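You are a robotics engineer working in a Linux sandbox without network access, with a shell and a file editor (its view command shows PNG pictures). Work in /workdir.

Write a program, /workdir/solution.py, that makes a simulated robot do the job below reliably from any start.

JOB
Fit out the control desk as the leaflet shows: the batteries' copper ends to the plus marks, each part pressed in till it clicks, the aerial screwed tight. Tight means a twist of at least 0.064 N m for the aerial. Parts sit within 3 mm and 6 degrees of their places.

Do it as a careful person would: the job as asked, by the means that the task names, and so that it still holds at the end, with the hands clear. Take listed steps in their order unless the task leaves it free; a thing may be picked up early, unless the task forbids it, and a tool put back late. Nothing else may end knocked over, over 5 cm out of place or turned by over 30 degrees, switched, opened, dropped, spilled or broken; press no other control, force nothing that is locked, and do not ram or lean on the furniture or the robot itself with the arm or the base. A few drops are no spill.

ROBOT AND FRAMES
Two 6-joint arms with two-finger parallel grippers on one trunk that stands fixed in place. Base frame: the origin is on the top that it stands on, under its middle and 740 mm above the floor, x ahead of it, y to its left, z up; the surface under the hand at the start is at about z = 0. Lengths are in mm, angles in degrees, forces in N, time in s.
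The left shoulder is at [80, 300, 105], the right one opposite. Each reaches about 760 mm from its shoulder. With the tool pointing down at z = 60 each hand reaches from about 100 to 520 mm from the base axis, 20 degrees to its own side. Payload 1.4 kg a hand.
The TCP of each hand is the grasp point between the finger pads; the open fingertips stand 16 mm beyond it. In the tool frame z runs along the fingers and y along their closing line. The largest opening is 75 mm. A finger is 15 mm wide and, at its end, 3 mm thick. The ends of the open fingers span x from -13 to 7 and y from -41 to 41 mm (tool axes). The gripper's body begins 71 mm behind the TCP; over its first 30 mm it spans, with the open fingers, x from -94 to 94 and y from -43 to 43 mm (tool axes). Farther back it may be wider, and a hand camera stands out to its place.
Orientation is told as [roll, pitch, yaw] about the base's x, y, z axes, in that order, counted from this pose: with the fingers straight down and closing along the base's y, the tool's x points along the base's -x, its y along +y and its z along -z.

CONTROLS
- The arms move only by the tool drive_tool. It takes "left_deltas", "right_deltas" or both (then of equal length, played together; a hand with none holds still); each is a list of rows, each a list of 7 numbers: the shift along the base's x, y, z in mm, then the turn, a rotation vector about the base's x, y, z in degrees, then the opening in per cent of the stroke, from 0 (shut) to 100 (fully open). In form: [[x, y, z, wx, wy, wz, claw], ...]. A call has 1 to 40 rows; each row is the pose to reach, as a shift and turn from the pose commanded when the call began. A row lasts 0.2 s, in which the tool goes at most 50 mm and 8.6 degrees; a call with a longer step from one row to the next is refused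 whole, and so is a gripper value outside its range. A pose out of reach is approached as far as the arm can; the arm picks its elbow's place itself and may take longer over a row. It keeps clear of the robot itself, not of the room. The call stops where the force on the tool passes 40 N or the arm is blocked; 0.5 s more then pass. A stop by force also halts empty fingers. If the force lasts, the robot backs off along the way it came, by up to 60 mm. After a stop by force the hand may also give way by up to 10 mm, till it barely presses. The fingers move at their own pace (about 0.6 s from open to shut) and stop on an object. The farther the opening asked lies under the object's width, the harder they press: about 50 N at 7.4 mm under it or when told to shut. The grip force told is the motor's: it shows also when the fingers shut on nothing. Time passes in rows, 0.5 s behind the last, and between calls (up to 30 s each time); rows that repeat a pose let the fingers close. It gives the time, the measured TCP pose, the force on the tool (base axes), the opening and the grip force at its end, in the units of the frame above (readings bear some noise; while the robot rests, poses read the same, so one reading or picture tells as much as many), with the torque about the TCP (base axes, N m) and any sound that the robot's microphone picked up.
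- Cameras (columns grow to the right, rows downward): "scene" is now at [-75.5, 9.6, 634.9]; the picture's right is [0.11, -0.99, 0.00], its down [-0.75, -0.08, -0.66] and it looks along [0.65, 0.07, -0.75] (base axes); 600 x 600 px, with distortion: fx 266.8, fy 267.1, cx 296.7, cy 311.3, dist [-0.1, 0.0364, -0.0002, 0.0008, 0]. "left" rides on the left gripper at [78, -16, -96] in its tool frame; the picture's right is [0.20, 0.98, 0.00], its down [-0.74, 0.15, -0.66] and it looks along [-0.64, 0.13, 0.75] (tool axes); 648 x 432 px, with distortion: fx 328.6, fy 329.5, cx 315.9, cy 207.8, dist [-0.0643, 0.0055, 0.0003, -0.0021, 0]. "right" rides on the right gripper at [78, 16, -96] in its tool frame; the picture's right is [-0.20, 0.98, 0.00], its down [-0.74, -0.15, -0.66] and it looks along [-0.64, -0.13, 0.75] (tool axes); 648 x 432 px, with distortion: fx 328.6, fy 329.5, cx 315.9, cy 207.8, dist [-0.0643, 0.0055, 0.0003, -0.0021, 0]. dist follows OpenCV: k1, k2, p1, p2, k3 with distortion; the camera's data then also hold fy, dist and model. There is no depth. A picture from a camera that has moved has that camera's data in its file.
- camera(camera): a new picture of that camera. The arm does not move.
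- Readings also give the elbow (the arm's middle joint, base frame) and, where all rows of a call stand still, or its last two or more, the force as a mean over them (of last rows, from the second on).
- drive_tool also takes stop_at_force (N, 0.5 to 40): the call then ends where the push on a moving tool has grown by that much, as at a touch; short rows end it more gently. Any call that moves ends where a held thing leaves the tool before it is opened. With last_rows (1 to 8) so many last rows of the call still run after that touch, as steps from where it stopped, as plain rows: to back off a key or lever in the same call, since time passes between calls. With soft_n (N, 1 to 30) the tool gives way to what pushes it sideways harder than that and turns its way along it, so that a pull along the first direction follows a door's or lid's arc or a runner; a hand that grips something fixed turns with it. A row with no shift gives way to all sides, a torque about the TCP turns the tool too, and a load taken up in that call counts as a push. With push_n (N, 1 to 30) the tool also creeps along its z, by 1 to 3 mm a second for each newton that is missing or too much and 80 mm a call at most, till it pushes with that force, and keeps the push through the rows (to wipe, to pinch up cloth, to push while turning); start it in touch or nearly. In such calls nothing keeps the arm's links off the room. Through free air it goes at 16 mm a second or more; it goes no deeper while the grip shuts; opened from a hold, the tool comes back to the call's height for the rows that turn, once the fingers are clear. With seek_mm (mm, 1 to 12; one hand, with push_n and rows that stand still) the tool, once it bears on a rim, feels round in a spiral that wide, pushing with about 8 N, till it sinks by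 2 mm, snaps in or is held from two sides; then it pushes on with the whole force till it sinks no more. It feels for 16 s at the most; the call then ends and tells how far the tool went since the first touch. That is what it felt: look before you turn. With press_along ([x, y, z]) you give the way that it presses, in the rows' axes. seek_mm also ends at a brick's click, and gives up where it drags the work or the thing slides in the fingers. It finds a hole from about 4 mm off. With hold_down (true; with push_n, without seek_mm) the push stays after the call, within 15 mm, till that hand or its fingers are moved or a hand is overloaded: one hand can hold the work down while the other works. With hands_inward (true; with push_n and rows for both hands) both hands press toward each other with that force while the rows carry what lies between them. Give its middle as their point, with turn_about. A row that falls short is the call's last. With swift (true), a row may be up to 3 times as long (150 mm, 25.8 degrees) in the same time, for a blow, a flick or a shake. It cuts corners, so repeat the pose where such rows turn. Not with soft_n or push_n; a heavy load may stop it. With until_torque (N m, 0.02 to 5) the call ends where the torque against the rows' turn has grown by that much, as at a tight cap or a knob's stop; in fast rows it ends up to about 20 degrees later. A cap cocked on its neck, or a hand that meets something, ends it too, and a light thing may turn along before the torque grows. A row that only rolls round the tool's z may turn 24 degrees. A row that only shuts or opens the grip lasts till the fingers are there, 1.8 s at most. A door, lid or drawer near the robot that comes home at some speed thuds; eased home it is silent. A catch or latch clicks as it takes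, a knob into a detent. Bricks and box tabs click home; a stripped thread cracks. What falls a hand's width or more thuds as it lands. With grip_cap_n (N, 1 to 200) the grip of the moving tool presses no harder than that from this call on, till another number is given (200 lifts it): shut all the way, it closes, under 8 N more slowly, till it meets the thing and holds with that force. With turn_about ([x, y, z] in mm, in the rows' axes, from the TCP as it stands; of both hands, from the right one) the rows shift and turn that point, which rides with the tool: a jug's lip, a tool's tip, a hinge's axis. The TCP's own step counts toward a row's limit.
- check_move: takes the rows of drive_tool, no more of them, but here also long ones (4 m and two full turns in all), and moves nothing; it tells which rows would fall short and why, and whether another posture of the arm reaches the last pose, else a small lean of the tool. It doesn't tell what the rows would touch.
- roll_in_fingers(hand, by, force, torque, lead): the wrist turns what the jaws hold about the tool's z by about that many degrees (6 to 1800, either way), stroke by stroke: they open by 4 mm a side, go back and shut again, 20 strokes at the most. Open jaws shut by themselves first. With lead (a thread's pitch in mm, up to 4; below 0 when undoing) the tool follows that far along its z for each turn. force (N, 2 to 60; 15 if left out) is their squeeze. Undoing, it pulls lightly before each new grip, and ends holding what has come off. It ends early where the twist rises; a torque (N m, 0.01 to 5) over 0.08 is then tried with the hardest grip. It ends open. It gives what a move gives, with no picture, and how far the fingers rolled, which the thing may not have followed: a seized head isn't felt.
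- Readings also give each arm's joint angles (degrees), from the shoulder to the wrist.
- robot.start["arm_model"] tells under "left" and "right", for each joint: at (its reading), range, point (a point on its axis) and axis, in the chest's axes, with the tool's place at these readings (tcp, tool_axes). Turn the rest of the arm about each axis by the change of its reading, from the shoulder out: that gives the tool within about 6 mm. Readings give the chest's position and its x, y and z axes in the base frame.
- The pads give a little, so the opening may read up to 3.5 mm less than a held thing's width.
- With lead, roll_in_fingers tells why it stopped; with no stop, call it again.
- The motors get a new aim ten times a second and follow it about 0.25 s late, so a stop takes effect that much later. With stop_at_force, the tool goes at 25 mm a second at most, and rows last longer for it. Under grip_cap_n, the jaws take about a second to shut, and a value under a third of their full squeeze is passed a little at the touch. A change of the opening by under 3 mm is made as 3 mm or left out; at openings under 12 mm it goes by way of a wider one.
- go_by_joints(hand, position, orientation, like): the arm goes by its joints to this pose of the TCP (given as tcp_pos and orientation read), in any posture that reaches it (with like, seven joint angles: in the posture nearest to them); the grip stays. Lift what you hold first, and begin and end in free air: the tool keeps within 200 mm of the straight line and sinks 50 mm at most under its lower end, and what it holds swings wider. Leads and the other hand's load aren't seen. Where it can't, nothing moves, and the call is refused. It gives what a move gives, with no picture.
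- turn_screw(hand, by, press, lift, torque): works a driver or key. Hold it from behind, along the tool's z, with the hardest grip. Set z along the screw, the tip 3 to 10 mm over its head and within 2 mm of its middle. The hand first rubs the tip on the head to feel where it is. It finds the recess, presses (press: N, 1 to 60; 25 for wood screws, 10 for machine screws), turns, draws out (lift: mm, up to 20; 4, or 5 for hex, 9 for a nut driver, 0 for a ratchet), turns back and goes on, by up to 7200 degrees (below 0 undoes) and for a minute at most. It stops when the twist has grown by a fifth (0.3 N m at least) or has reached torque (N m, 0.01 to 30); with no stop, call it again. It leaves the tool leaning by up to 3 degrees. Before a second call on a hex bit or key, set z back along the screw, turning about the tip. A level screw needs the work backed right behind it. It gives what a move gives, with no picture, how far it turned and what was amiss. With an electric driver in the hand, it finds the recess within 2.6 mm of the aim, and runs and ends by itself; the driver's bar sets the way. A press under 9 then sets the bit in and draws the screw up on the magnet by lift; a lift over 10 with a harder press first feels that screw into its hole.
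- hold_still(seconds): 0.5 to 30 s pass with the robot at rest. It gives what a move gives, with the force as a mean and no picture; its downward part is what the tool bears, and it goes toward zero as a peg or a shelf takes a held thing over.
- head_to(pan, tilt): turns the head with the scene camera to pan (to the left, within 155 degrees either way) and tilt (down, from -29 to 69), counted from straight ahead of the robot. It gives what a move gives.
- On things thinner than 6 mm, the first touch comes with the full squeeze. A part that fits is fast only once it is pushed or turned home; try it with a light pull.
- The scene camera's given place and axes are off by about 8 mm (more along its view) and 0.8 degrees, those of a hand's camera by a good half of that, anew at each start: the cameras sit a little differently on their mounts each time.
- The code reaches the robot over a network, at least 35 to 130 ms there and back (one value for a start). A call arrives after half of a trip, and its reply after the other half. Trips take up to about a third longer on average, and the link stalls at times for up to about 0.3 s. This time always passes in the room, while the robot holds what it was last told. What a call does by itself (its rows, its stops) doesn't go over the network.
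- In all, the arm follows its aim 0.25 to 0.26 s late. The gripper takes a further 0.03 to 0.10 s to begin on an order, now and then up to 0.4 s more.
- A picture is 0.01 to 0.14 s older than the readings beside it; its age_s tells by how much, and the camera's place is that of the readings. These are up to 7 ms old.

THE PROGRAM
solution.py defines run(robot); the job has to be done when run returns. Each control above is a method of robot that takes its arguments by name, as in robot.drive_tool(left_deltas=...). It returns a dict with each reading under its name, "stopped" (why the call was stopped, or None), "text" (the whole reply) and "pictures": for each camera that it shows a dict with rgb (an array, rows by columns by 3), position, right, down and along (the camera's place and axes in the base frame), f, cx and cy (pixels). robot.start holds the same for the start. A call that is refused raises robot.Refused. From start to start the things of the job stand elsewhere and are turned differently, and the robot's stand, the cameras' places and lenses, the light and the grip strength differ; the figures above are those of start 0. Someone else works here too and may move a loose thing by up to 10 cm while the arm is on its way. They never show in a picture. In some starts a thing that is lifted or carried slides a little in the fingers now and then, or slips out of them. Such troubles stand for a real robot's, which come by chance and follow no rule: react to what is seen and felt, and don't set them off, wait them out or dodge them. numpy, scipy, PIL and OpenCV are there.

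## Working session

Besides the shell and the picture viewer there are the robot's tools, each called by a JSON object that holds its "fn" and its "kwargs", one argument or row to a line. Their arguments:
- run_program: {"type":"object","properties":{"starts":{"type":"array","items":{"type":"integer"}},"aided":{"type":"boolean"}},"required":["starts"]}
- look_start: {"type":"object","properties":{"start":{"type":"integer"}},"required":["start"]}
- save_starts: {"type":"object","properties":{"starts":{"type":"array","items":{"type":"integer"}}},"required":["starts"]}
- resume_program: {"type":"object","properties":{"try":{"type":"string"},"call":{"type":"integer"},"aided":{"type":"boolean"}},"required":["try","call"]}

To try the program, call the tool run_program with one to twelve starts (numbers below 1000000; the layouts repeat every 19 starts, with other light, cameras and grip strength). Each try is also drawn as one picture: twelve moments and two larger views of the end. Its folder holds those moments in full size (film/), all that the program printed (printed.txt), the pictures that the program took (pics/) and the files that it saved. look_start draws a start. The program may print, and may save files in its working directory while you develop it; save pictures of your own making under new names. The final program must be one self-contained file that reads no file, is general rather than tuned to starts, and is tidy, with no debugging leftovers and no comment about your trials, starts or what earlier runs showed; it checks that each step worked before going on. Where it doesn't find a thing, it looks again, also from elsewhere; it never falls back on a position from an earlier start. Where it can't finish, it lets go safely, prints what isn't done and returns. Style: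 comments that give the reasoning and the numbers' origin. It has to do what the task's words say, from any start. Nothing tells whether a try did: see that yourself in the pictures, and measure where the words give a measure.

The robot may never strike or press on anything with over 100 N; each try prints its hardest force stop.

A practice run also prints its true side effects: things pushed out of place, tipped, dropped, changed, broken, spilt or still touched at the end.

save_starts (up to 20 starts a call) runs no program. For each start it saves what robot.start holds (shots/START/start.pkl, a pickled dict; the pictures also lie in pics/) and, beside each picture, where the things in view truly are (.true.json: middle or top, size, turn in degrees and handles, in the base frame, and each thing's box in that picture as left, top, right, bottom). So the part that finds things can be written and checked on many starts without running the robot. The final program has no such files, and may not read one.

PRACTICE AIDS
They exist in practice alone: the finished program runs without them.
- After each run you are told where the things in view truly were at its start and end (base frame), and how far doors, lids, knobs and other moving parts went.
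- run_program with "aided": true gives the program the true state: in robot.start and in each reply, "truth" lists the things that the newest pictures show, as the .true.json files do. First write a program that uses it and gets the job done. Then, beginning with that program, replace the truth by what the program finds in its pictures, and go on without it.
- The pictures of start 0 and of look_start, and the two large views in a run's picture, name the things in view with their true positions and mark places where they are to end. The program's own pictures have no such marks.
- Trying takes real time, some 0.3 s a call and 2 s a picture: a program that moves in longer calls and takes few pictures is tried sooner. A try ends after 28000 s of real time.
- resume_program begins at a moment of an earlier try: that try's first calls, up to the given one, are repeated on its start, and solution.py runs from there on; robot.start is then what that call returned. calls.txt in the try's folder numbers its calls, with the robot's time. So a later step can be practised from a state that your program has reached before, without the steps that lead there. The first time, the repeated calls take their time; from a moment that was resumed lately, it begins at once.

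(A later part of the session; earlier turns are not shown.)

```bash
cd /workdir && cat src/65_planning.py src/70_surveying.py
```

```text
# ---------------------------------------------------------------------------
# Planning: routes through joint space, grasps, and where to set a part down to take it anew
# ---------------------------------------------------------------------------

PARKED = {hand: np.array([25.0 * side, -20.0, 65.0, 75.0, 0.0, 0.0]) for hand, side in SIDE.items()}
ROUTE_MARGIN = 25.0  # the arm trails its command and cuts corners
HOVER = 45.0  # from this far back along the fingers the camera has the part in full view
LIFT = 35.0
SLACK = 4.0  # each finger passes a part by this much
REGRASP = 60.0  # what setting a part down and taking it again costs, in the units of tool_costs


def other_hand(hand):
    return "right" if hand == "left" else "left"


def room_at(arm, q, spheres, boxes):
    """The clearance of the arm at each of a stack of read joint angles."""
    own = carried(arm.calibration.tool(arm.hand, q), spheres)
    return np.minimum(clearance(np.concatenate([own, link_spheres(arm.hand, q)], -2), boxes), own_clearance(arm.hand, q) + 5)


def find_route(arm, goal, boxes, opening=0.0):
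    """The cheapest way to the goal, straight or by way of lifted postures."""
    hand, spheres, ends = arm.hand, arm.spheres(opening), np.array([arm.q, goal])
    nodes = [*ends]
    for q in ends:
        tool = forward(hand, q)
        inward = unit((BASE[hand] - tool[:3, 3]) * [1, 1, 0])
        nodes += [solve(hand, shift(*(up * UP + back * inward)) @ tool) for up, back in ((35, 0), (80, 10), (130, 60), (60, -60))]
        nodes.append(np.r_[np.clip(q[0], -50, 50), PARKED[hand][1:5], q[5]])
    nodes = np.array([np.clip(q, JOINT_MIN + 2, JOINT_MAX - 2) for q in nodes if np.isfinite(q).all()])
    end_room, end_places = room_at(arm, ends, spheres, boxes), forward(hand, ends)[:, :3, 3]

    def leg_cost(a, b):
        rows = len(joints_between(hand, a, b))
        q = np.linspace(a, b, 2 * rows + 1)[1:]
        # Near its two ends the route can't have more room than they have.
        away = norm(forward(hand, q)[:, None, :3, 3] - end_places)
        wanted = np.minimum(ROUTE_MARGIN, (end_room + 0.4 * away).min(1))
        room = room_at(arm, q, spheres, boxes)
        if room.min() < min(end_room.min(), 3) - 3:
            return np.inf
        needed = np.minimum(wanted - 2, 0.4 * wanted)
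        return rows + 1 + 0.4 * np.maximum(wanted - room, 0).sum() + 20 * np.maximum(needed - room, 0).sum()

    cost, before, waiting = np.r_[0.0, np.full(len(nodes) - 1, np.inf)], {}, set(range(len(nodes)))
    while 1 in waiting:
        here = min(waiting, key=lambda k: cost[k])
        if cost[here] == np.inf:
            raise Setback(f"no clear way for the {hand} arm")
        waiting.remove(here)
        for there in sorted(waiting):
            if 1 in waiting and cost[here] + 2 < min(cost[there], cost[1]):
                through = cost[here] + leg_cost(nodes[here], nodes[there])
                if through < cost[there]:
                    cost[there], before[there] = through, here
    route = [1]
    while before[route[0]]:
        route.insert(0, before[route[0]])
    return nodes[route]


def way_in(tools):
    """The poses that the hand passes as it comes along its fingers, and goes straight up with the part."""
    tools = tools[..., None, :, :]
    return np.concatenate([tools @ shift(z=[0, -12, -26, -HOVER]), shift(z=[LIFT]) @ tools], -3)


def tool_costs(bench, arm, tools, widths, without=None, leeway=0.0):
    """What speaks against taking or leaving a part at each of a stack of tool poses; inf where it can't be done.

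    Once a move is under way, a leeway (mm and degrees) keeps small changes from undoing its plan.
    """
    hand, shape = arm.hand, tools.shape[:-2]
    tools, widths = tools.reshape(-1, 4, 4), np.broadcast_to(widths, shape).ravel()
    lean = angle_between(tools[:, :3, 2], -UP)
    costs = np.where(lean < 62 + 2 * leeway, 0.15 * lean, np.inf)
    for _, failed, extra in [failure for failure in bench.failures if failure[0] == hand]:
        costs[(norm(tools[:, :3, 3] - failed[:3, 3]) < 12) & (norm(tools[:, :3, :3] - failed[:3, :3]).max(-1) < 0.1)] += extra
    chosen = np.flatnonzero(costs < np.inf)
    stops = way_in(tools[chosen])
    q = arm.calibration.joints(hand, stops)
    spare, own = joint_room(q).min(1), np.nan_to_num(own_clearance(hand, q).min(1))
    costs[chosen] += np.where((spare > 3 - leeway) & (own > -8 - leeway), np.maximum(15 - spare, 0) + 1.5 * np.maximum(20 - own, 0), np.inf)
    costs[chosen] += 0.01 * abs(np.nan_to_num(q[:, 0, 5])) + 0.05 * np.maximum(norm(tools[chosen, :3, 3] - BASE[hand]) - 380, 0)
    groups = (bench.floor(), placed(bench.desk, DESK_BULK),
              bench.clutter(without) + arm_boxes(other_hand(hand), PARKED[other_hand(hand)]))
    for width in np.unique(widths):
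        live = (widths[chosen] == width) & (costs[chosen] < np.inf)
        spheres = np.concatenate([carried(stops[live], hand_spheres(hand, width + 2 * SLACK)), link_spheres(hand, q[live])], -2)
        for boxes, plenty, passed in zip(groups, (4, 6, 12), (1, 5, 5)):  # leaving never brings the ground nearer
            room = clearance(spheres[:, :passed], boxes, plenty).min(1)
            costs[chosen[live]] += np.where(room > 0.7 - leeway, 40 * (1 - room / plenty) ** 2, np.inf)
    return costs.reshape(shape)


def hold_costs(bench, arms, thing, poses, holds=None):
    """For the thing at each of the poses, each hand and each hold: the least cost over its twins, and that tool pose."""
    kind = thing.kind
    tools = poses[:, None, None] @ kind.twins[None, None] @ kind.holds[None, :, None]
    costs = np.full((len(poses), len(arms), *tools.shape[1:3]), np.inf)
    for side, arm in enumerate(arms):
        for_arm = slice(None) if holds is None else holds[side]
        if len(kind.holds[for_arm]):
            costs[:, side][:, for_arm] = tool_costs(bench, arm, tools[:, for_arm], kind.widths[for_arm, None], thing)
    return costs.min(-1), np.take_along_axis(tools[:, None], costs.argmin(-1)[..., None, None, None], 3)[:, :, :, 0]


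def free_placements(bench, thing, rest, count):
    """Poses for the thing on level ground with room round it, at some spread places."""
    kind = thing.kind
    x, y = grid(np.arange(-230, 131, 15.0), np.arange(-285, 286, 15.0))
    spots = apply(bench.board, np.c_[x, y, np.zeros(len(x))])
    spots[:, 2] = Ground((bench.board, BOARD_HALF)).height(spots)
    size = norm(apply(rest, kind.shape.corners)[:, :2]).max() + 4
    probes = np.c_[spots[:, :2], np.full(len(x), BOARD_TOP + 2), np.full(len(x), size)][:, None]
    room = clearance(probes, placed(bench.desk, DESK_BULK) + bench.clutter(thing), 70)
    even = (abs((abs(np.c_[x, y]) - BOARD_HALF).max(1)) > size) & (clearance(probes, placed(bench.board, BATTERY_PEGS)) > 0)
    cramped = np.maximum(220 - norm(spots[:, None] - [*BASE.values(), (0, 0, 0)]).min(1), 0)  # by the robot's own body
    merit = np.where(even & (room > 12), room - 0.15 * norm(spots - (290, 0, 0)) - 0.6 * cramped, -np.inf)
    chosen = []
    while len(chosen) < count and merit.max() > -np.inf:
        chosen.append(spots[merit.argmax()])
        merit[norm(spots - chosen[-1]) < 100] = -np.inf
    alike = np.sum((rest @ kind.twins @ inverse(rest))[:, 2, 2] > 0.9999)  # turns about the vertical that change nothing
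    return np.array([shift(*spot) @ rot_z(yaw) @ rest for spot in chosen for yaw in np.arange(0, 360 / alike, 30)]).reshape(-1, 4, 4)


def turning_room(bench, arm, thing, pose, in_hand):
    """The longest run of clockwise turns about the thing's axis, from this pose, that the hand can go through with it."""
    angles = np.arange(360, -361, -8.0)
    q = arm.calibration.joints(arm.hand, pose @ rot_z(angles) @ inverse(in_hand))
    clear = joint_room(q) > 6
    idle = other_hand(arm.hand)
    boxes = bench.obstacles(thing) + arm_boxes(idle, PARKED[idle])
    if clear.any():
        clear[clear] = room_at(arm, q[clear], hand_spheres(arm.hand, 24), boxes) > 15
    runs = np.cumsum(~clear)
    return angles[clear & (runs == np.bincount(runs, clear).argmax())]


def fit_costs(bench, arms, thing, seat):
    """For each hand and hold, what speaks against fitting the thing so."""
    kind, pose = thing.kind, bench.desk @ seat.local
    costs = hold_costs(bench, arms, thing, pose[None])[0][0]
    # From low down the camera can't tell where the socket is.
    costs += 3 * np.maximum(angle_between((kind.holds @ nominal_mount("left"))[:, :3, 3] + seat.local[2, 3] * UP, UP) - 60, 0)
    if kind is AERIAL:  # it is screwed on from straight above, in strokes as long as can be
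        costs[:, 1:] = np.inf
        for side, arm in enumerate(arms):
            stroke = 8 * (len(turning_room(bench, arm, thing, pose, inverse(kind.holds[0]))) - 1)
            costs[side, 0] += 1.5 * max(150 - stroke, 0) if stroke > 30 else np.inf
    return costs


class Plan:
    """How to take a thing, and where to put it: on the ground, or in its seat if stopover is None."""

    def __init__(self, cost, thing, arm, hold, tool, stopover=None):
        self.cost, self.thing, self.arm, self.hold, self.tool, self.stopover = cost, thing, arm, hold, tool, stopover


def plan_move(bench, arms, thing, seat, stops):
    """The first move of the cheapest chain of grasps that ends with the thing in its seat, setting it down at most stops times."""
    take, tools = (each[0] for each in hold_costs(bench, arms, thing, thing.pose[None]))
    fit_in = fit_costs(bench, arms, thing, seat)
    onward, choice = fit_in, np.full(fit_in.shape, -1)
    if stops and take.min() < np.inf:
        stopovers = np.concatenate([free_placements(bench, thing, rest, 2 + stops * 2) for rest in thing.kind.steady[:stops]])
        # With one stop only the holds that are good at one end or the other matter.
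        useful = (take < take.min() + 30) | (fit_in < fit_in.min() + 20) if stops == 1 else None
        there = hold_costs(bench, arms, thing, stopovers, useful)[0]
        for _ in range(2 * stops - 1 if len(stopovers) else 0):
            via = there + REGRASP + (there + onward).min((1, 2))[:, None, None]
            onward, choice = np.minimum(fit_in, via.min(0)), np.where(fit_in <= via.min(0), -1, via.argmin(0))
    total = take + onward
    best = np.unravel_index(total.argmin(), total.shape)
    return Plan(total[best], thing, arms[best[0]], best[1], tools[best], stopovers[choice[best]] if choice[best] >= 0 else None)


def best_plan(bench, arms, seat):
    """The simplest good plan for any loose part that suits the seat."""
    plans = []
    for stops, good_enough in enumerate((85, 200, np.inf)):
        for thing in bench.loose(seat.kind):
            plans.append(plan_move(bench, arms, thing, seat, stops))
            if stops and plans[-1].cost < good_enough:
                break
        best = min(plans, key=lambda plan: plan.cost, default=None)
        if best is not None and best.cost < good_enough:
            return best
    return None


# ---------------------------------------------------------------------------
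# Getting about and looking round
# ---------------------------------------------------------------------------


class Surveyor:
    """Moves the arms through free air, calibrates them on the desk and finds the loose parts."""

    def __init__(self, robot):
        self.robot = robot
        self.bench = self.first_look()
        self.arms = [Arm(robot, hand, self.bench.calibration) for hand in SIDE]
        half = np.add(BOARD_HALF, ZONE_MARGIN)
        self.spots = np.stack(grid(np.arange(-half[0], 200, 30), np.arange(-half[1], half[1], 30), [5.0]), 1)  # on the board
        self.interest = np.where((abs(self.spots[:, :2]) < np.add(BOARD_HALF, 20)).all(1), 1.0, 0.4)

    def first_look(self):
        picture = self.robot.start["pictures"]["scene"]
        for pan, tilt in ((0, 50), (-20, 45), (20, 45)):
            try:
                return Bench(picture)
            except Setback:
                self.robot.head_to(pan=pan, tilt=tilt)
                picture = self.robot.camera(camera="scene")["pictures"]["scene"]
        return Bench(picture)

    def other(self, arm):
        return self.arms[arm is self.arms[0]]

    def route(self, arm, q, opening=0.0):
        idle = self.other(arm)
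        return find_route(arm, q, self.bench.obstacles(arm.load) + arm_boxes(idle.hand, idle.q), opening)

    def park(self, arm):
        if abs(arm.q - PARKED[arm.hand]).max() > 5:
            arm.follow(self.route(arm, PARKED[arm.hand]))

    def travel(self, arm, q, opening=None):
        """One arm works at a time; the other waits high up on its own side."""
        self.park(self.other(arm))
        self.carry(arm, self.route(arm, q, opening or 0.0), opening)

    def carry(self, arm, route, opening=None):
        start = arm.tool
        arm.follow(route, opening)
        self.feel_load(arm, start)

    def feel_load(self, arm, since=None):
        """Fingers that have shut have lost their part, here or on the way from the pose since."""
        if arm.load is not None and arm.width < 2:
            thing, arm.load, self.bench.spilled = arm.load, None, True
            self.bench.lose(thing, [pose[:3, 3] for pose in poses_between(arm.tool if since is None else since, arm.tool, 60.0, 360.0)])
            raise Setback(f"the {thing.kind.name} has slipped out of the fingers")

    def clear_postures(self, arm, tools, margin):
        """The joint angles of those tool poses that are in easy reach and have this much room."""
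        q = self.bench.calibration.joints(arm.hand, tools)
        q = q[joint_room(q) > 5]
        idle = other_hand(arm.hand)
        boxes = self.bench.obstacles() + arm_boxes(idle, PARKED[idle])
        return q[room_at(arm, q, hand_spheres(arm.hand, OPEN), boxes) > margin] if len(q) else q

    def calibrate(self, arm):
        """Three pictures of the desk from different sides give the arm's joint offsets and the camera's mount."""
        bench, calibration = self.bench, self.bench.calibration
        yaw, tilt = grid(np.arange(-180, 180, 15.0), (0, -15, -25))
        postures = self.clear_postures(arm, shift(*bench.desk[:3, 3]) @ rot_z(yaw) @ rot_y(tilt) @ TOOL_DOWN @ shift(z=-105), 12)
        sights = unit((forward(arm.hand, postures) @ arm.mount)[:, :3, 3] - bench.desk[:3, 3])
        pictures, tried, views, mounted = [self.robot.start["pictures"][arm.hand]], [], [], 0.0
        while len(views) < 3:
            if len(tried) >= min(8, len(postures)):
                raise Setback(f"the {arm.hand} hand's camera doesn't find the desk")
            effort = abs(postures - arm.q).sum(1) / 3000
            tried.append(np.argmin(effort + (sights @ sights[tried].T).max(1) if tried else effort))
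            self.travel(arm, postures[tried[-1]])
            pictures.append(arm.look().picture)
            if not views:
                arm.mount, mounted = find_mount(arm.hand, pictures)
            view = arm.view(pictures[-1])
            # The scene camera's picture is too coarse to be sure which way round the desk stands.
            starts = [(bench.desk, 15, 2.5)] if views else [(bench.desk @ rot_z(flip), 39, 7.5) for flip in (0, 180)]
            seen = max((search_desk(bench.outline, view, *start) for start in starts), key=lambda found: found.count)
            log("  desk", gap(bench.desk, seen.pose), seen.share, seen.count, "mount", mounted)  #DEV
            if seen.share > 0.7 and seen.count > 100 and mounted > 0.6:
                if apart(bench.desk, seen.pose)[1] > 90:
                    calibration.move_desk(bench.desk @ rot_z(180))
                before = bench.desk
                calibration.learn(arm.hand, arm.q, seen)
                bench.move_all(bench.desk @ inverse(before))
                views.append((view, inverse(seen.pose) @ view.pose))
        arm.balance = desk_balance(views[0][0], views[0][0].pose @ inverse(views[0][1]))
        for view, from_desk in views:
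            view = arm.view(view.picture, bench.desk @ from_desk @ inverse(arm.mount))
            bench.read_marks(view, bench.desk)
            bench.absorb(view)

    def plan_lookouts(self, arm, spots):
        """Postures from which the hand's camera looks down on the bench, and which spots each one shows well."""
        x, y, yaw, pitch = grid(np.arange(60, 480, 70.0), SIDE[arm.hand] * np.arange(-60, 510, 70.0),
                                np.arange(-180, 180, 45.0), (0.0, 22.0))
        tools = shift(x, y, 160) @ rot_z(yaw) @ rot_y(pitch) @ TOOL_DOWN
        postures = self.clear_postures(arm, tools, 20)
        view = View(self.robot.start["pictures"][arm.hand], arm.mount)
        cover_hand(view, STILL, OPEN)
        view.blocked = cv2.dilate(view.blocked, np.ones((31, 31), np.uint8))  # room for the rest of a part
        view.blocked[:25] = view.blocked[-25:] = view.blocked[:, :25] = view.blocked[:, -25:] = 1
        view.blockers, shown = self.bench.blockers() + ARM_FEET, []
        for view.pose in self.bench.calibration.tool(arm.hand, postures) @ arm.mount:
            shown.append(view.sees(spots) * ramp(norm(spots - view.eye), 430, 320))
        return postures, np.array(shown)

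    def survey(self, kinds, limit):
        """Looks round, with at most limit pictures, until all parts of these kinds are found.
        A doubtful one gets two more looks from close by."""
        bench, lookouts, looks = self.bench, None, {}
        spots = apply(bench.board, self.spots)
        spots[:, 2] = bench.ground().height(spots) + 5
        for _ in range(limit):
            while bench.gone:  # the ground round such a place has to be seen anew, and first
                self.interest = np.maximum(self.interest, 0.2 + 10 * (norm((spots - bench.gone.pop())[:, :2]) < 115))
            weights = self.interest * any(bench.wanting(kind) for kind in kinds)
            doubtful = [thing for thing in bench.things if thing.score < SURE and thing.kind in kinds and looks.get(thing, 0) < 2]
            for thing in doubtful:
                weights[norm(spots - thing.place) < 40] += 10 * self.interest.max()
            if not weights.any():
                break
            lookouts = lookouts or [self.plan_lookouts(arm, spots) for arm in self.arms]
            choices = []
            for arm, (postures, shown) in zip(self.arms, lookouts):
                effort = 200 + abs(postures - arm.q).max(1) + 150 * (abs(self.other(arm).q - PARKED[other_hand(arm.hand)]).max() > 5)
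                worth = shown @ weights / effort
                choices.append((worth.max(), worth.argmax(), arm, postures, shown))
            _, best, arm, postures, shown = max(choices, key=lambda choice: choice[0])
            self.interest *= 1 - 0.85 * shown[best]
            for thing in doubtful:
                looks[thing] = looks.get(thing, 0) + shown[best][norm(spots - thing.place).argmin()]
            # The next look should come from somewhere else.
            shown *= np.minimum(abs(postures - postures[best]).max(1) / 80, 1)[:, None]
            self.travel(arm, postures[best], OPEN)
            bench.absorb(arm.look())

    def find_desk_again(self):
        """Looks from above, with both arms out of the way."""
        for arm in self.arms:
            self.park(arm)
        picture = self.robot.camera(camera="scene")["pictures"]["scene"]
        desk, score = desk_from_above(View(picture, None, neutralising(picture["rgb"])), self.bench.board)
        log("scene again", desk, score)  #DEV
        poses = [desk_pose(*desk) @ rot_z(flip) for flip in (0, 180)]
        pose = min(poses, key=lambda pose: apart(pose, self.bench.desk)[1])
        mm, degrees = apart(pose, self.bench.desk)
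        if score > 0.3 and (mm > 20 or degrees > 5):  # less may be the scene camera's own error
            self.bench.calibration.move_desk(pose)
```

```bash
cd /workdir && cat src/75_handling.py src/78_fitting.py; cat dev/exp9.py dev/exp7.py dev/devtools.py dev/build.py
```

```text
# ---------------------------------------------------------------------------
# Taking a part and setting it down
# ---------------------------------------------------------------------------

LEEWAY = 2.7  # mm and degrees by which a plan's margins may shrink while it is carried out


class Handler(Surveyor):
    @contextmanager
    def trying(self, arm, tool):
        """What goes wrong at this tool pose counts against it in later plans."""
        try:
            yield
        except Setback as setback:
            self.bench.failures.append((arm.hand, tool, np.inf if isinstance(setback, OutOfReach) else 25.0))
            raise

    def reach(self, arm, tools, opening=None):
        """Goes through free air to the first of these poses, if the others can be reached from there."""
        q = self.bench.calibration.joints(arm.hand, tools)
        if joint_room(q).min() < 0:
            raise OutOfReach("a pose is out of reach")
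        self.park(self.other(arm))
        route = self.route(arm, q[0], opening or 0.0)
        if not arm.can_pass(route, tools[1:]):
            raise OutOfReach("the arm can't get that close to itself")
        self.carry(arm, route, opening)

    def hover(self, plan):
        """Looks at the thing from just short of the grasp, and gives the grasp as it then is."""
        bench, arm, thing, tool = self.bench, plan.arm, plan.thing, plan.tool
        kind, width = thing.kind, thing.kind.widths[plan.hold]
        for _ in range(3):
            self.reach(arm, way_in(tool)[[3, 0, 4]], width + 2 * SLACK)
            view = arm.look()
            bench.absorb(view)
            keep("hover", view=view, kind=kind.name, pose=thing.pose, width=arm.width, tool=arm.tool)  #DEV
            if thing not in bench.things or thing.view is not view:
                bench.doubt(thing)
                raise Setback(f"the {kind.name} isn't as it was last seen")
            tools = thing.pose @ kind.twins @ kind.holds[plan.hold]
            changes = np.array([apart(tool, each) for each in tools])
            costs = tool_costs(bench, arm, tools, width, thing, LEEWAY) + 0.1 * changes[:, 1]
            log("   hover", kind.name, thing.place, "moved", changes[costs.argmin()], "cost", costs.min(), "score", thing.score, "rise", thing.rise)  #DEV
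            if costs.min() > plan.cost + 40:
                raise Setback(f"there is no room to take the {kind.name} that way")
            tool = tools[costs.argmin()]
            if (changes[costs.argmin()] < (15, 20)).all():
                break
        return tool

    def close_in(self, arm, tool):
        """Goes from a hover along the fingers to the grasp."""
        arm.straight(tool @ shift(z=-HOVER))
        arm.straight(tool @ shift(z=-24))
        arm.ease(tool, 3)
        if apart(arm.tool, tool)[0] > 4.5:
            arm.straight(tool @ shift(z=-HOVER))
            raise Setback("the fingers met something on their way")

    def take(self, plan):
        arm, thing = plan.arm, plan.thing
        width = thing.kind.widths[plan.hold]
        with self.trying(arm, plan.tool):
            tool = self.hover(plan)
            planned, tool = inverse(tool) @ thing.pose, shift(z=thing.rise) @ tool
            self.bench.doubt(thing)  # till it is seen in the fingers
            self.close_in(arm, tool)
            arm.grip(0)
            if abs(arm.width - width + 1.5) > 4:  # the pads give by up to 3.5 mm
                self.let_go(arm, max(arm.width, width))
                raise Setback(f"the fingers missed the {thing.kind.name}")
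            # The pads centre the part and square it, so only a miss along them or about their closing line lasts.
            arm.load, arm.in_hand = thing, nudged(planned, gap(planned, inverse(arm.tool) @ tool @ planned) * [1, 0, 1, 0, 1, 0])
            arm.straight(shift(z=LIFT) @ arm.tool, 7.0)
            arm.earlier = []
            self.check_load(arm, arm.look())

    def check_load(self, arm, view, blockers=()):
        """Finds how the part lies in the fingers, as it may have slid or swung."""
        self.feel_load(arm)
        kind, view.blockers = arm.load.kind, list(blockers)
        in_hand, score = find_in_hand(view, kind, arm.tool, arm.in_hand, arm.earlier)
        log("   load", gap(arm.in_hand, in_hand), "support", score, "w", arm.width)  #DEV
        keep("load", view=view, kind=kind.name, pose=arm.tool @ in_hand, width=arm.width, tool=arm.tool)  #DEV
        if score < 0.05:
            raise Setback(f"the {kind.name} isn't seen in the fingers")
        arm.in_hand, arm.load.pose = in_hand, arm.tool @ in_hand
        arm.earlier = [pose for pose in arm.earlier if pose is not in_hand] + [in_hand]

    def withdraw(self, arm):
        """Takes a low hand straight up out of whatever it was doing."""
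        with suppress(Setback):
            arm.play([arm.read])
            height = arm.tool[2, 3] - self.bench.ground().height(arm.tool[:3, 3])
            if height < DESK_HEIGHT + 40:
                arm.straight(shift(z=LIFT) @ arm.tool, 7.0)

    def let_go(self, arm, width, back=HOVER):
        """Opens just enough, and leaves along the fingers."""
        tool = arm.tool
        if arm.load is not None:
            arm.load.pose, arm.load = tool @ arm.in_hand, None
        arm.play([arm.read])  # a command beyond what the hand touches would make it leap once it is free
        arm.grip(width + 2 * SLACK)
        arm.straight(tool @ shift(z=-back), 9.0)

    def tool_for(self, arm, poses, leeway):
        """The best way to bring the part, as it lies in the fingers, to one of the poses: (cost, the part's pose)."""
        poses = (poses[:, None] @ arm.load.kind.twins).reshape(-1, 4, 4)
        costs = tool_costs(self.bench, arm, poses @ inverse(arm.in_hand), arm.width, arm.load, leeway)
        return (costs.min(), poses[costs.argmin()]) if len(poses) else (np.inf, None)

    def set_down(self, arm, pose=None):
        """Puts the held part on the ground: at this pose if that can be done, else wherever there is room."""
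        thing = arm.load
        cost, pose = (np.inf, None) if pose is None else self.tool_for(arm, pose[None], LEEWAY)
        # A part that has swung in the fingers may have to be put down as it hangs, and settle by itself.
        hanging = TOOL_DOWN @ arm.in_hand
        hanging[:3, 3] -= apply(hanging, [thing.kind.middle])[0]
        hanging[2, 3] += 6 - apply(hanging, thing.kind.shape.corners)[:, 2].min()
        for rest in [*thing.kind.steady, hanging]:
            if cost == np.inf:
                cost, pose = self.tool_for(arm, free_placements(self.bench, thing, rest, 6), LEEWAY / 2)
        if cost == np.inf:
            raise Setback(f"there is nowhere to set the {thing.kind.name} down")
        tool = pose @ inverse(arm.in_hand)
        with self.trying(arm, tool):
            self.reach(arm, shift(z=[LIFT, 0]) @ tool)
            with suppress(Setback):  # a part that can't be made out in the fingers has to be put down all the more
                self.check_load(arm, arm.look())
            self.feel_load(arm)
            arm.straight(shift(z=8) @ pose @ inverse(arm.in_hand), 8.0)
            arm.lower(24)
            log("   down", gap(pose, arm.tool @ arm.in_hand))  #DEV
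            self.let_go(arm, arm.width + 2)
        thing.pose, thing.range = shift(z=self.bench.ground().lift(thing.kind, thing.pose)) @ thing.pose, np.inf
        self.bench.absorb(arm.look())


# ---------------------------------------------------------------------------
# Bringing a part into its socket, pressing it home, screwing the aerial tight
# ---------------------------------------------------------------------------

CAPTURE = 1.3  # mm; the sockets' play and the parts' chamfers take up this much
TOUCH = 5.0  # N; enough to slide a part in, too little to tilt it in the fingers on a rim
PRESS_STEPS = (12, 20, 27, 34, 41, 48, 55, 62)  # N as commanded; friction and the links' give take about a third
PRESS_LIMIT = 33.0  # N as read; push fits need up to 30, and a call stops at 40


class Misjudgement:
    """By how much the pictures may misplace the held part against its socket, as weights on a grid of errors.

    The error is largest along the line of sight. Each touch on the rim, whose height is known, narrows it down.
    """

    def __init__(self, sight):
        self.errors = np.stack(grid(*[np.arange(-6, 6.1, 0.4)] * 3), 1)
        along = self.errors @ sight
        self.weights = np.exp(-0.5 * ((along / 2) ** 2 + (norm(self.errors) ** 2 - along**2) / 0.8**2))

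    def entered(self, seen, depth):
        """The chance that the part is in its socket, given where it is seen to have come to rest."""
        true = seen - self.errors
        aside, height = norm(true[:, :2]), true[:, 2]
        inside = 0.5 * np.exp(-0.5 * (aside / 0.6) ** 2) * ramp(height, depth - 1.5, depth - 3) / depth
        on_rim = 0.04 * np.exp(-0.5 * ((height - depth) / 0.6) ** 2) * ramp(aside, 0.5 * CAPTURE, 1.3 * CAPTURE)
        inside, on_rim = self.weights @ inside, self.weights * (on_rim + 1e-6)
        self.weights = on_rim / on_rim.sum()  # if the search goes on, it was the rim
        return inside / (inside + on_rim.sum())

    def likeliest(self):
        """Where the part should seem to be for the best chance of going in."""
        likely = self.errors[np.argsort(-self.weights)[:400]], np.sort(self.weights)[::-1][:400]
        near = np.exp(-0.5 * (norm(likely[0][:, None, :2] - likely[0][:, :2]) / (0.7 * CAPTURE)) ** 2) * likely[1]
        best = near[near.sum(1).argmax()]
        return best @ likely[0] / best.sum()


class Fitter(Handler):
    def see_desk(self, arm, view, last=None):
        """The desk's pose as this picture has it. last: as it was seen from nearly the same place."""
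        bench = self.bench
        view.blockers, bare = [(kind.shape.solids, pose) for kind, pose in bench.fitted()], view.blocked.copy()
        if arm.load is not None:
            view.cover(arm.load.kind.shape.solids, arm.tool @ arm.in_hand, 4)
        if last is None:
            seen = fit(bench.outline, bench.desk, [view], [4, 4, 3, 1, 1, 2], (9, 6, 3, 2))
        else:
            seen = fit(bench.outline, last, [view], [1.5, 1.5, 1.5, 0.5, 0.5, 0.5], (5, 3, 2))
        if seen.share < 0.7:
            seen = max(seen, search_desk(bench.outline, view, bench.desk, 18, 7.5), key=lambda found: found.count * (1.25 if found is seen else 1))
        view.blocked = bare
        log("   desk", gap(bench.desk, seen.pose), seen.share, seen.count)  #DEV
        if seen.share < 0.5 or seen.count < 30:
            bench.desk_in_doubt = True
            raise Setback("the desk isn't where it was")
        mm, degrees = apart(bench.desk, level(seen.pose, DESK_TOP))
        if seen.share > 0.7 and (mm > 6 or degrees > 2):  # more than the calibration errs by
            bench.calibration.move_desk(seen.pose)
        return seen.pose

    def sight(self, arm, last=None):
        """Measures the held part and the desk in one picture, so that the arm's own errors drop out."""
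        view = arm.look()
        desk = self.see_desk(arm, view, last)
        self.check_load(arm, view, [(DESK_BODY, desk)])
        keep("lineup", view=view, kind=arm.load.kind.name, pose=arm.load.pose, desk=desk, width=arm.width, tool=arm.tool)  #DEV
        return desk

    def touches(self, arm, seat, local):
        """Sets the part on its socket again and again; yields the light push on it, and the chance that it is in."""
        self.reach(arm, shift(z=[max(LIFT, seat.depth + 24), 0]) @ self.bench.desk @ local @ inverse(arm.in_hand))
        desk = self.sight(arm)
        error = Misjudgement(unit((desk @ local - arm.tool @ arm.mount)[:3, 3]))
        for _ in range(7):
            aim = shift(*(error.likeliest() + seat.depth * UP))
            log("   aim", error.likeliest())  #DEV
            for _ in range(3):  # a part that has swung in the fingers changes the hand's pose, and needs another look
                self.make_sure_of_room(arm, local)
                arm.ease(shift(z=9) @ aim @ desk @ local @ inverse(arm.in_hand), 2)
                desk = self.sight(arm, desk)
                if (np.array(apart(shift(z=9) @ aim @ desk @ local, arm.load.pose)) < (4.5, 5)).all():
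                    break
            self.make_sure_of_room(arm, local)
            arm.ease(shift(z=1) @ aim @ desk @ local @ inverse(arm.in_hand), 3)
            arm.lower(seat.depth + 4)
            push = Push(arm)
            push.to(TOUCH)
            desk = self.sight(arm, desk)
            seen = gap(desk @ local, arm.load.pose)
            chance = error.entered(seen[:3], seat.depth)
            log("   touch", seen, "of", seat.depth, "chance", chance)  #DEV
            yield push, chance
            push.to(0.0)
            arm.straight(shift(z=max(seat.depth + 6 - seen[2], 6)) @ arm.tool, 4.0)

    def make_sure_of_room(self, arm, local):
        tool = self.bench.desk @ local @ inverse(arm.in_hand)
        if tool_costs(self.bench, arm, tool[None], arm.width, arm.load, LEEWAY)[0] == np.inf:
            raise Setback(f"the {arm.load.kind.name} can't be fitted as it lies in the fingers")

    def press(self, arm, push):
        """Pushes harder step by step until the part clicks."""
        try:
            for force in PRESS_STEPS:
                if arm.heard("snap", "click") or arm.force[2] > PRESS_LIMIT:
                    break
                push.to(force)
        except Stopped:
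            push.force = 0.0  # the robot has taken its command back
        finally:
            push.release()
        return arm.heard("snap", "click")

    def press_in(self, arm, seat):
        """Brings the held part into its socket and presses it home."""
        bench, thing = self.bench, arm.load
        cost, pose = self.tool_for(arm, (bench.desk @ seat.local)[None], LEEWAY)
        if cost == np.inf:
            raise Setback(f"the {seat.kind.name} can't be fitted as it lies in the fingers")
        local, pressed = inverse(bench.desk) @ pose, 0
        arm.sounds.clear()
        with self.trying(arm, pose @ inverse(arm.in_hand)):
            for count, (push, chance) in enumerate(self.touches(arm, seat, local)):
                if chance > (0.2 if count < 2 else 0.001) or arm.heard("snap", "click"):
                    pressed += chance > 0.5
                    if self.press(arm, push):
                        break
                    if pressed == 2:
                        raise Setback(f"the {seat.kind.name} doesn't click")
            else:
                raise Setback(f"the {seat.kind.name} doesn't go in")
        bench.fill(seat, thing)
        self.let_go(arm, arm.width + 1, 35)
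        self.inspect(arm, seat, local)

    def inspect(self, arm, seat, local):
        """How far above its seat the part is seen."""
        view = arm.look()
        desk = self.see_desk(arm, view)
        view.blockers = [(DESK_BODY, desk)]
        found = fit(seat.kind.shape, desk @ local, [view], [0.7, 0.7, 4, 2, 2, 2], (8, 5, 3, 2))
        log("   seated", gap(desk @ local, found.pose), found.share, colour_match(view, seat.kind, found.pose))  #DEV
        keep("seated", view=view, kind=seat.kind.name, pose=found.pose, desk=desk, width=arm.width, tool=arm.tool)  #DEV
        return gap(desk @ local, found.pose)[2]
def run(robot):
    robot=Spy(robot);S=Fitter(robot);b=S.bench
    for arm in S.arms: S.calibrate(arm)
    S.survey(KINDS,14);b.surveyed=True;seat=b.seats[-1]
    for n in range(5):
        try:
            for a in S.arms:
                if a.load is not None: S.withdraw(a);S.set_down(a)
            if b.wanting(seat.kind,SURE): S.survey([seat.kind],4)
            p=best_plan(b,S.arms,seat)
            log('PLAN',seat.kind.name,p.thing.place,p.arm.hand,p.hold,p.cost,p.stopover is not None)
            S.take(p);arm=p.arm
            if p.stopover is not None: S.set_down(arm,p.stopover);continue
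            angles=turning_room(b,arm,p.thing,b.desk@seat.local,arm.in_hand);log('angles',angles)
            mid=len(angles)//2;angles=angles[max(0,mid-10):mid+11]
            local=seat.local@rot_z(angles[0])
            for push,chance in S.touches(arm,seat,local):
                if chance>.6: break
            else: raise Setback('not in')
            break
        except Setback as e:
            log('SETBACK',e);print(e)
    push.to(2.0)
    pose=arm.tool@arm.in_hand;pose=level(pose,pose[2,3]);ih=inverse(pose)@arm.tool
    rest=arm.reading_for(pose@rot_z(angles-angles[0])@ih);down=np.array([shift(z=-2.5)@r for r in rest])
    done=0
    for k in range(14):
        try:
            arm.play(list(down[1:])+[down[-1]]*2,until_torque=0.08)
        except Stopped as e:
            log('STOP',e)
        turned=-gap(rest[0],arm.read)[5];done+=turned
        log('STROKE',k,turned,done,'M',arm.moment*1000,'F',arm.force,'lag',solve(arm.hand,arm.aim)-arm.q,arm.sounds)
        arm.grip(19,grip_cap_n=15)
        arm.play([rest[i] for i in range(len(rest)-1,-1,-1) if -(angles[i]-angles[0])<=turned+1]+[rest[0]])
        if k%2==0:
            b.seats[-1].filled=False;S.inspect(arm,seat,local)
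        arm.grip(0)
    arm.grip(19,grip_cap_n=200);arm.load=None;arm.straight(shift(z=70)@arm.tool)
    print(arm.sounds)
def dump(b,tag):
    keep(tag,board=b.board,leaflet=b.leaflet,cal=b.calibration.state,plus=b.plus,things=[(t.kind.name,t.pose,t.score,t.range) for t in b.things],filled=[s.filled for s in b.seats])
def run(robot):
    robot=Spy(robot);t0=_time.process_time();S=Fitter(robot);b=S.bench
    for arm in S.arms: S.calibrate(arm)
    S.survey(KINDS,14);b.surveyed=True;dump(b,'survey');keep('arms',mounts=[a.mount for a in S.arms],bal=[a.balance for a in S.arms])
    for seat in b.seats[:-1]:
        for n in range(5):
            if seat.filled: break
            try:
                for a in S.arms:
                    if a.load is not None: S.set_down(a)
                if b.wanting(seat.kind,SURE): S.survey([seat.kind],4)
                p=best_plan(b,S.arms,seat)
                if p is None: log('NO PLAN',seat.kind.name);break
                log('PLAN',seat.kind.name,p.thing.place,p.arm.hand,p.hold,p.cost,p.stopover is not None)
                S.take(p)
                S.fit_in(p.arm,seat) if p.stopover is None else S.set_down(p.arm,p.stopover)
            except Setback as e:
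                log('SETBACK',e);print(e)
    print('t',robot.t,'cpu %.0f'%(_time.process_time()-t0),'pics',robot.pics,[int(s.filled) for s in b.seats])
import pickle as _pickle, time as _time, json as _json
np.set_printoptions(precision=1, suppress=True, linewidth=220)
_LOG = open("dev.txt", "w")
def log(*a):
    print(*[round(float(x), 2) if isinstance(x, (float, np.floating)) else x for x in a], file=_LOG); _LOG.flush()
_KEEP = open("keep.pkl", "wb")
def keep(tag, **k):
    """dumps records; Views are stored without their pixels (pics/ has them, in order)"""
    def slim(v):
        if isinstance(v, View):
            return dict(n=v.picture.get("n"), cam=v.picture.get("cam"), pose=v.pose, balance=v.balance)
        return v
    _pickle.dump((tag, {a: slim(b) for a, b in k.items()}), _KEEP); _KEEP.flush()
class Spy:
    def __init__(s, robot):
        s.r = robot; s.start = robot.start; s.Refused = robot.Refused; s.n = 0; s.pics = 0; s.truth = list(robot.start.get("truth", [])); s.t = 0
    def __getattr__(s, name):
        def call(**k):
            r = getattr(s.r, name)(**k); s.n += 1
            if "truth" in r: s.truth = r["truth"]
            if name == "camera":
                s.pics += 1; r["pictures"][k["camera"]].update(n=s.pics, cam=k["camera"]); log(f"  #{s.n} pic {s.pics} {k['camera']}"); return r
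            h = k.get("hand") or ("left" if "left_deltas" in k else "right" if "right_deltas" in k else s.__dict__.get("h", "left")); s.h = h
            extra = [l for l in r["text"].split("\n") if not l.startswith(("left_", "right_", "time", "chest", "head", "left joints", "right joints")) and l.strip()]
            s.t = r.get("time", s.t)
            log(f"  #{s.n} {name[:5]} {h[0]}", *[f"{len(b)}r {np.round(b[-1], 1)}" if "deltas" in a else f"{a}={b}" for a, b in k.items() if a != "hand"], "t", r.get("time"),
                *[np.array(r[h + "_" + a]) for a in ("tcp_pos", "orientation", "wrist_force", "gripper_width")] if "time" in r else [], *(["!!"] + extra if extra else []))
            return r
        return call
"""build.py [--final] [extra files]: concatenates src/*.py (+ extras) into solution.py; without args writes dev/lib.py only"""
import sys,glob,re
args=sys.argv[1:]
final='--final' in args
src=''.join(open(f).read() for f in sorted(glob.glob('/workdir/src/*.py')))
open('/workdir/dev/lib.py','w').write(src)
if final:
    src=''.join(l for l in src.splitlines(True) if '#DEV' not in l)
    open('/workdir/solution.py','w').write(src)
elif args:
    open('/workdir/solution.py','w').write(src+'\n\n'+open('/workdir/dev/devtools.py').read()+''.join('\n\n'+open(f).read() for f in args if f!='-'))
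```

```bash
cd /workdir && cat dev/ed.py dev/t15.py dev/layouts.py dev/lg.sh dev/seg.sh; cat dev/data.py | head -60
```

```text
def sub(f,*pairs):
    s=open('/workdir/src/'+f).read()
    for a,b in pairs:
        if isinstance(a,tuple):
            i=s.index(a[0]);j=s.index(a[1],i) if a[1] else len(s);s=s[:i]+b+s[j:]
        else:
            assert s.count(a)==1,(f,a,s.count(a));s=s.replace(a,b)
    open('/workdir/src/'+f,'w').write(s)
from data import *
from layouts import layout
import lib,time
lib.log=lambda *a:None
class Rb: pass
def truth_pose(t,B):
    k=K[t['name']];c=t['centre'];tilt=t.get('tilt',0)
    if k is BATTERY or tilt<45: rest=k.rests[0]
    else: rest=k.rests[1]
    return come_to_rest(k,shift(c[0],c[1],0)@rot_z(t['yaw']+90*(k is JOYSTICK and tilt>45))@rest,B)
def make(s):
    st=pickle.load(open(f'../shots/{s}/start.pkl','rb'));L=layout(s);N={t['name']:t for t in L}
    b=Bench.__new__(Bench);b.calibration=Calibration();d=N['control desk'];b.calibration.state[18:]=[*d['centre'][:2],d['yaw']]
    b.board=board_of(s);t=N['control desk leaflet'];b.leaflet=shift(*t['centre'][:2],0)@rot_z(t['yaw']+90)@shift(-96.5)
    b.seats=all_seats();b.things=[];b.surveyed=True;b.failures=[]
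    for t in L:
        if t['name'] in K:
            f=Fit(truth_pose(t,b.board),1);f.view=Rb();f.view.eye=np.zeros(3);b.things.append(Thing(K[t['name']],f))
            if t['name']=='arming plug' and t['tilt']<45: b.things[-1].pose=shift(*t['centre'][:2],10)
    r=Rb();r.start=st
    return b,[Arm(r,h,b.calibration) for h in SIDE]
if __name__=='__main__':
  for s in map(int,sys.argv[1:]):
    b,arms=make(s);out=[];t0=time.time()
    for seat in b.seats:
        o=seat.kind.name[:3]+':'
        for n in range(4):
            P=b.loose(seat.kind)
            if not P: o+='none';break
            p=best_plan(b,arms,seat)
            if p is None: o+="FAIL"+str(P[0].place[:2].round());b.things.remove(P[0]);break
            o+=f'{p.arm.hand[0]}{p.hold}/{p.cost:.0f}'
            if p.stopover is None: b.things.remove(p.thing);break
            p.thing.pose=p.stopover;o+='>'
        seat.filled=True;out.append(o)
    print(s,*out,'%.0fs'%(time.time()-t0))
import json,glob,numpy as np
def layout(s):
    out=[]
    for f in sorted(glob.glob(f'/workdir/shots/{s}/pics/*.true.json')):
        for t in json.load(open(f))['things']:
            if not any(o['name']==t['name'] and o['centre']==t['centre'] for o in out): out.append(t)
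    return out
#!/bin/bash
# lg.sh RUN [from-regex] : compact log
sed -n "/${2:-PLAN}/,\$p" /workdir/runs/$1/dev.txt | sed 's/ !! stops so far: [0-9]*\(, the hardest at [0-9]* N\)\?$//' | grep -v "^  #.* pic \|ease miss\|^   aim\|^   desk" | awk '!/^  #/ || /!!/' | cut -c1-${W:-170} | uniq
#!/bin/bash
# seg.sh RUN pattern before after
grep -F -m1 -B${3:-8} -A${4:-2} -- "$2" /workdir/runs/$1/dev.txt | sed 's/ !! stops so far.*$//' | grep -v " pic " | cut -c1-${W:-200}; echo
import sys,pickle,glob,json,os
sys.path.insert(0,'/workdir/dev')
from lib import *
np.set_printoptions(precision=1,suppress=True,linewidth=220)
def picfiles(run): return [f for f in sorted(glob.glob(f'/workdir/runs/{run}/pics/*.png'),key=lambda f:int(os.path.basename(f).split('_')[0])) if not os.path.basename(f).startswith('000')]
def loadpic(f):
    j=json.load(open(f[:-4]+'.json'));j['rgb']=cv2.imread(f)[...,::-1].copy()
    if 'f' not in j: print(list(j))
    return j
def records(run,tags=None):
    F=picfiles(run);out=[]
    with open(f'/workdir/runs/{run}/keep.pkl','rb') as fh:
        while True:
            try: tag,k=pickle.load(fh)
            except EOFError: break
            if tags and tag not in tags: continue
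            for a,b in list(k.items()):
                if isinstance(b,dict) and 'cam' in b and b['n']:
                    k[a]=View(loadpic(F[b['n']-1]),b['pose'],b['balance']);k[a].file=F[b['n']-1];k[a].n=b['n']
            out.append((tag,k))
    return out
def crop(view,point,half=60,scale=4,overlay=None,label=None):
    c=view.project(np.array([point],float))[0];x0,y0=np.round(c-half).astype(int)
    M=np.array([[scale,0,-x0*scale+(scale-1)/2],[0,scale,-y0*scale+(scale-1)/2]],float)
    im=cv2.warpAffine(view.picture['rgb'][...,::-1],M,(int(2*half*scale),)*2,flags=cv2.INTER_CUBIC)
    for px,col in overlay or []:
        for p in px@M[:,:2].T+M[:,2]: cv2.circle(im,tuple(int(round(v*4)) for v in p),4,col,-1,cv2.LINE_AA,2)
    im=im[::-1,::-1].copy()
    if label: cv2.putText(im,label,(3,14),0,0.45,(0,255,255),1,cv2.LINE_AA)
    return im
def sheet(ims,cols,out='/workdir/v/a.png'):
    ims=list(ims)
    while len(ims)%cols: ims.append(ims[0]*0)
    cv2.imwrite(out,np.vstack([np.hstack(ims[i:i+cols]) for i in range(0,len(ims),cols)]))
K={k.name:k for k in KINDS}
def board_of(s):
    from layouts import layout
    L={t['name']:t for t in layout(s%19)};return shift(*L['radio board']['centre'][:2],9)@rot_z(L['radio board']['yaw']+90)
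def prepared(run):
    s=int(run.split('start')[1]);R=records(run);B=board_of(s)
    end=[k for t,k in R if t=='end'][0];desk=desk_pose(*end['cal'][18:]);bal={}
    for t,k in R:
        if 'view' not in k: continue
        v=k['view'];cover_hand(v,v.pose@inverse(end['mounts'][k['hand']]),k['width'])
        if t=='desk' and k['hand'] not in bal:
            pts=apply(k['fit'],np.c_[(*grid(np.arange(-110,111,10.),[-62,26,62]),np.zeros(69))])
            px=v.project(pts);bal[k['hand']]=neutralising(v.lookup(v.picture['rgb'],px[v.shows(px)]))
        v.balance=np.float32(bal[k['hand']])
    return R,B,desk
def P(pos,ori):
    T=shift(*pos);T[:3,:3]=Rotation.from_euler('xyz',ori,degrees=True).as_matrix()@TOOL_DOWN[:3,:3];return T
```

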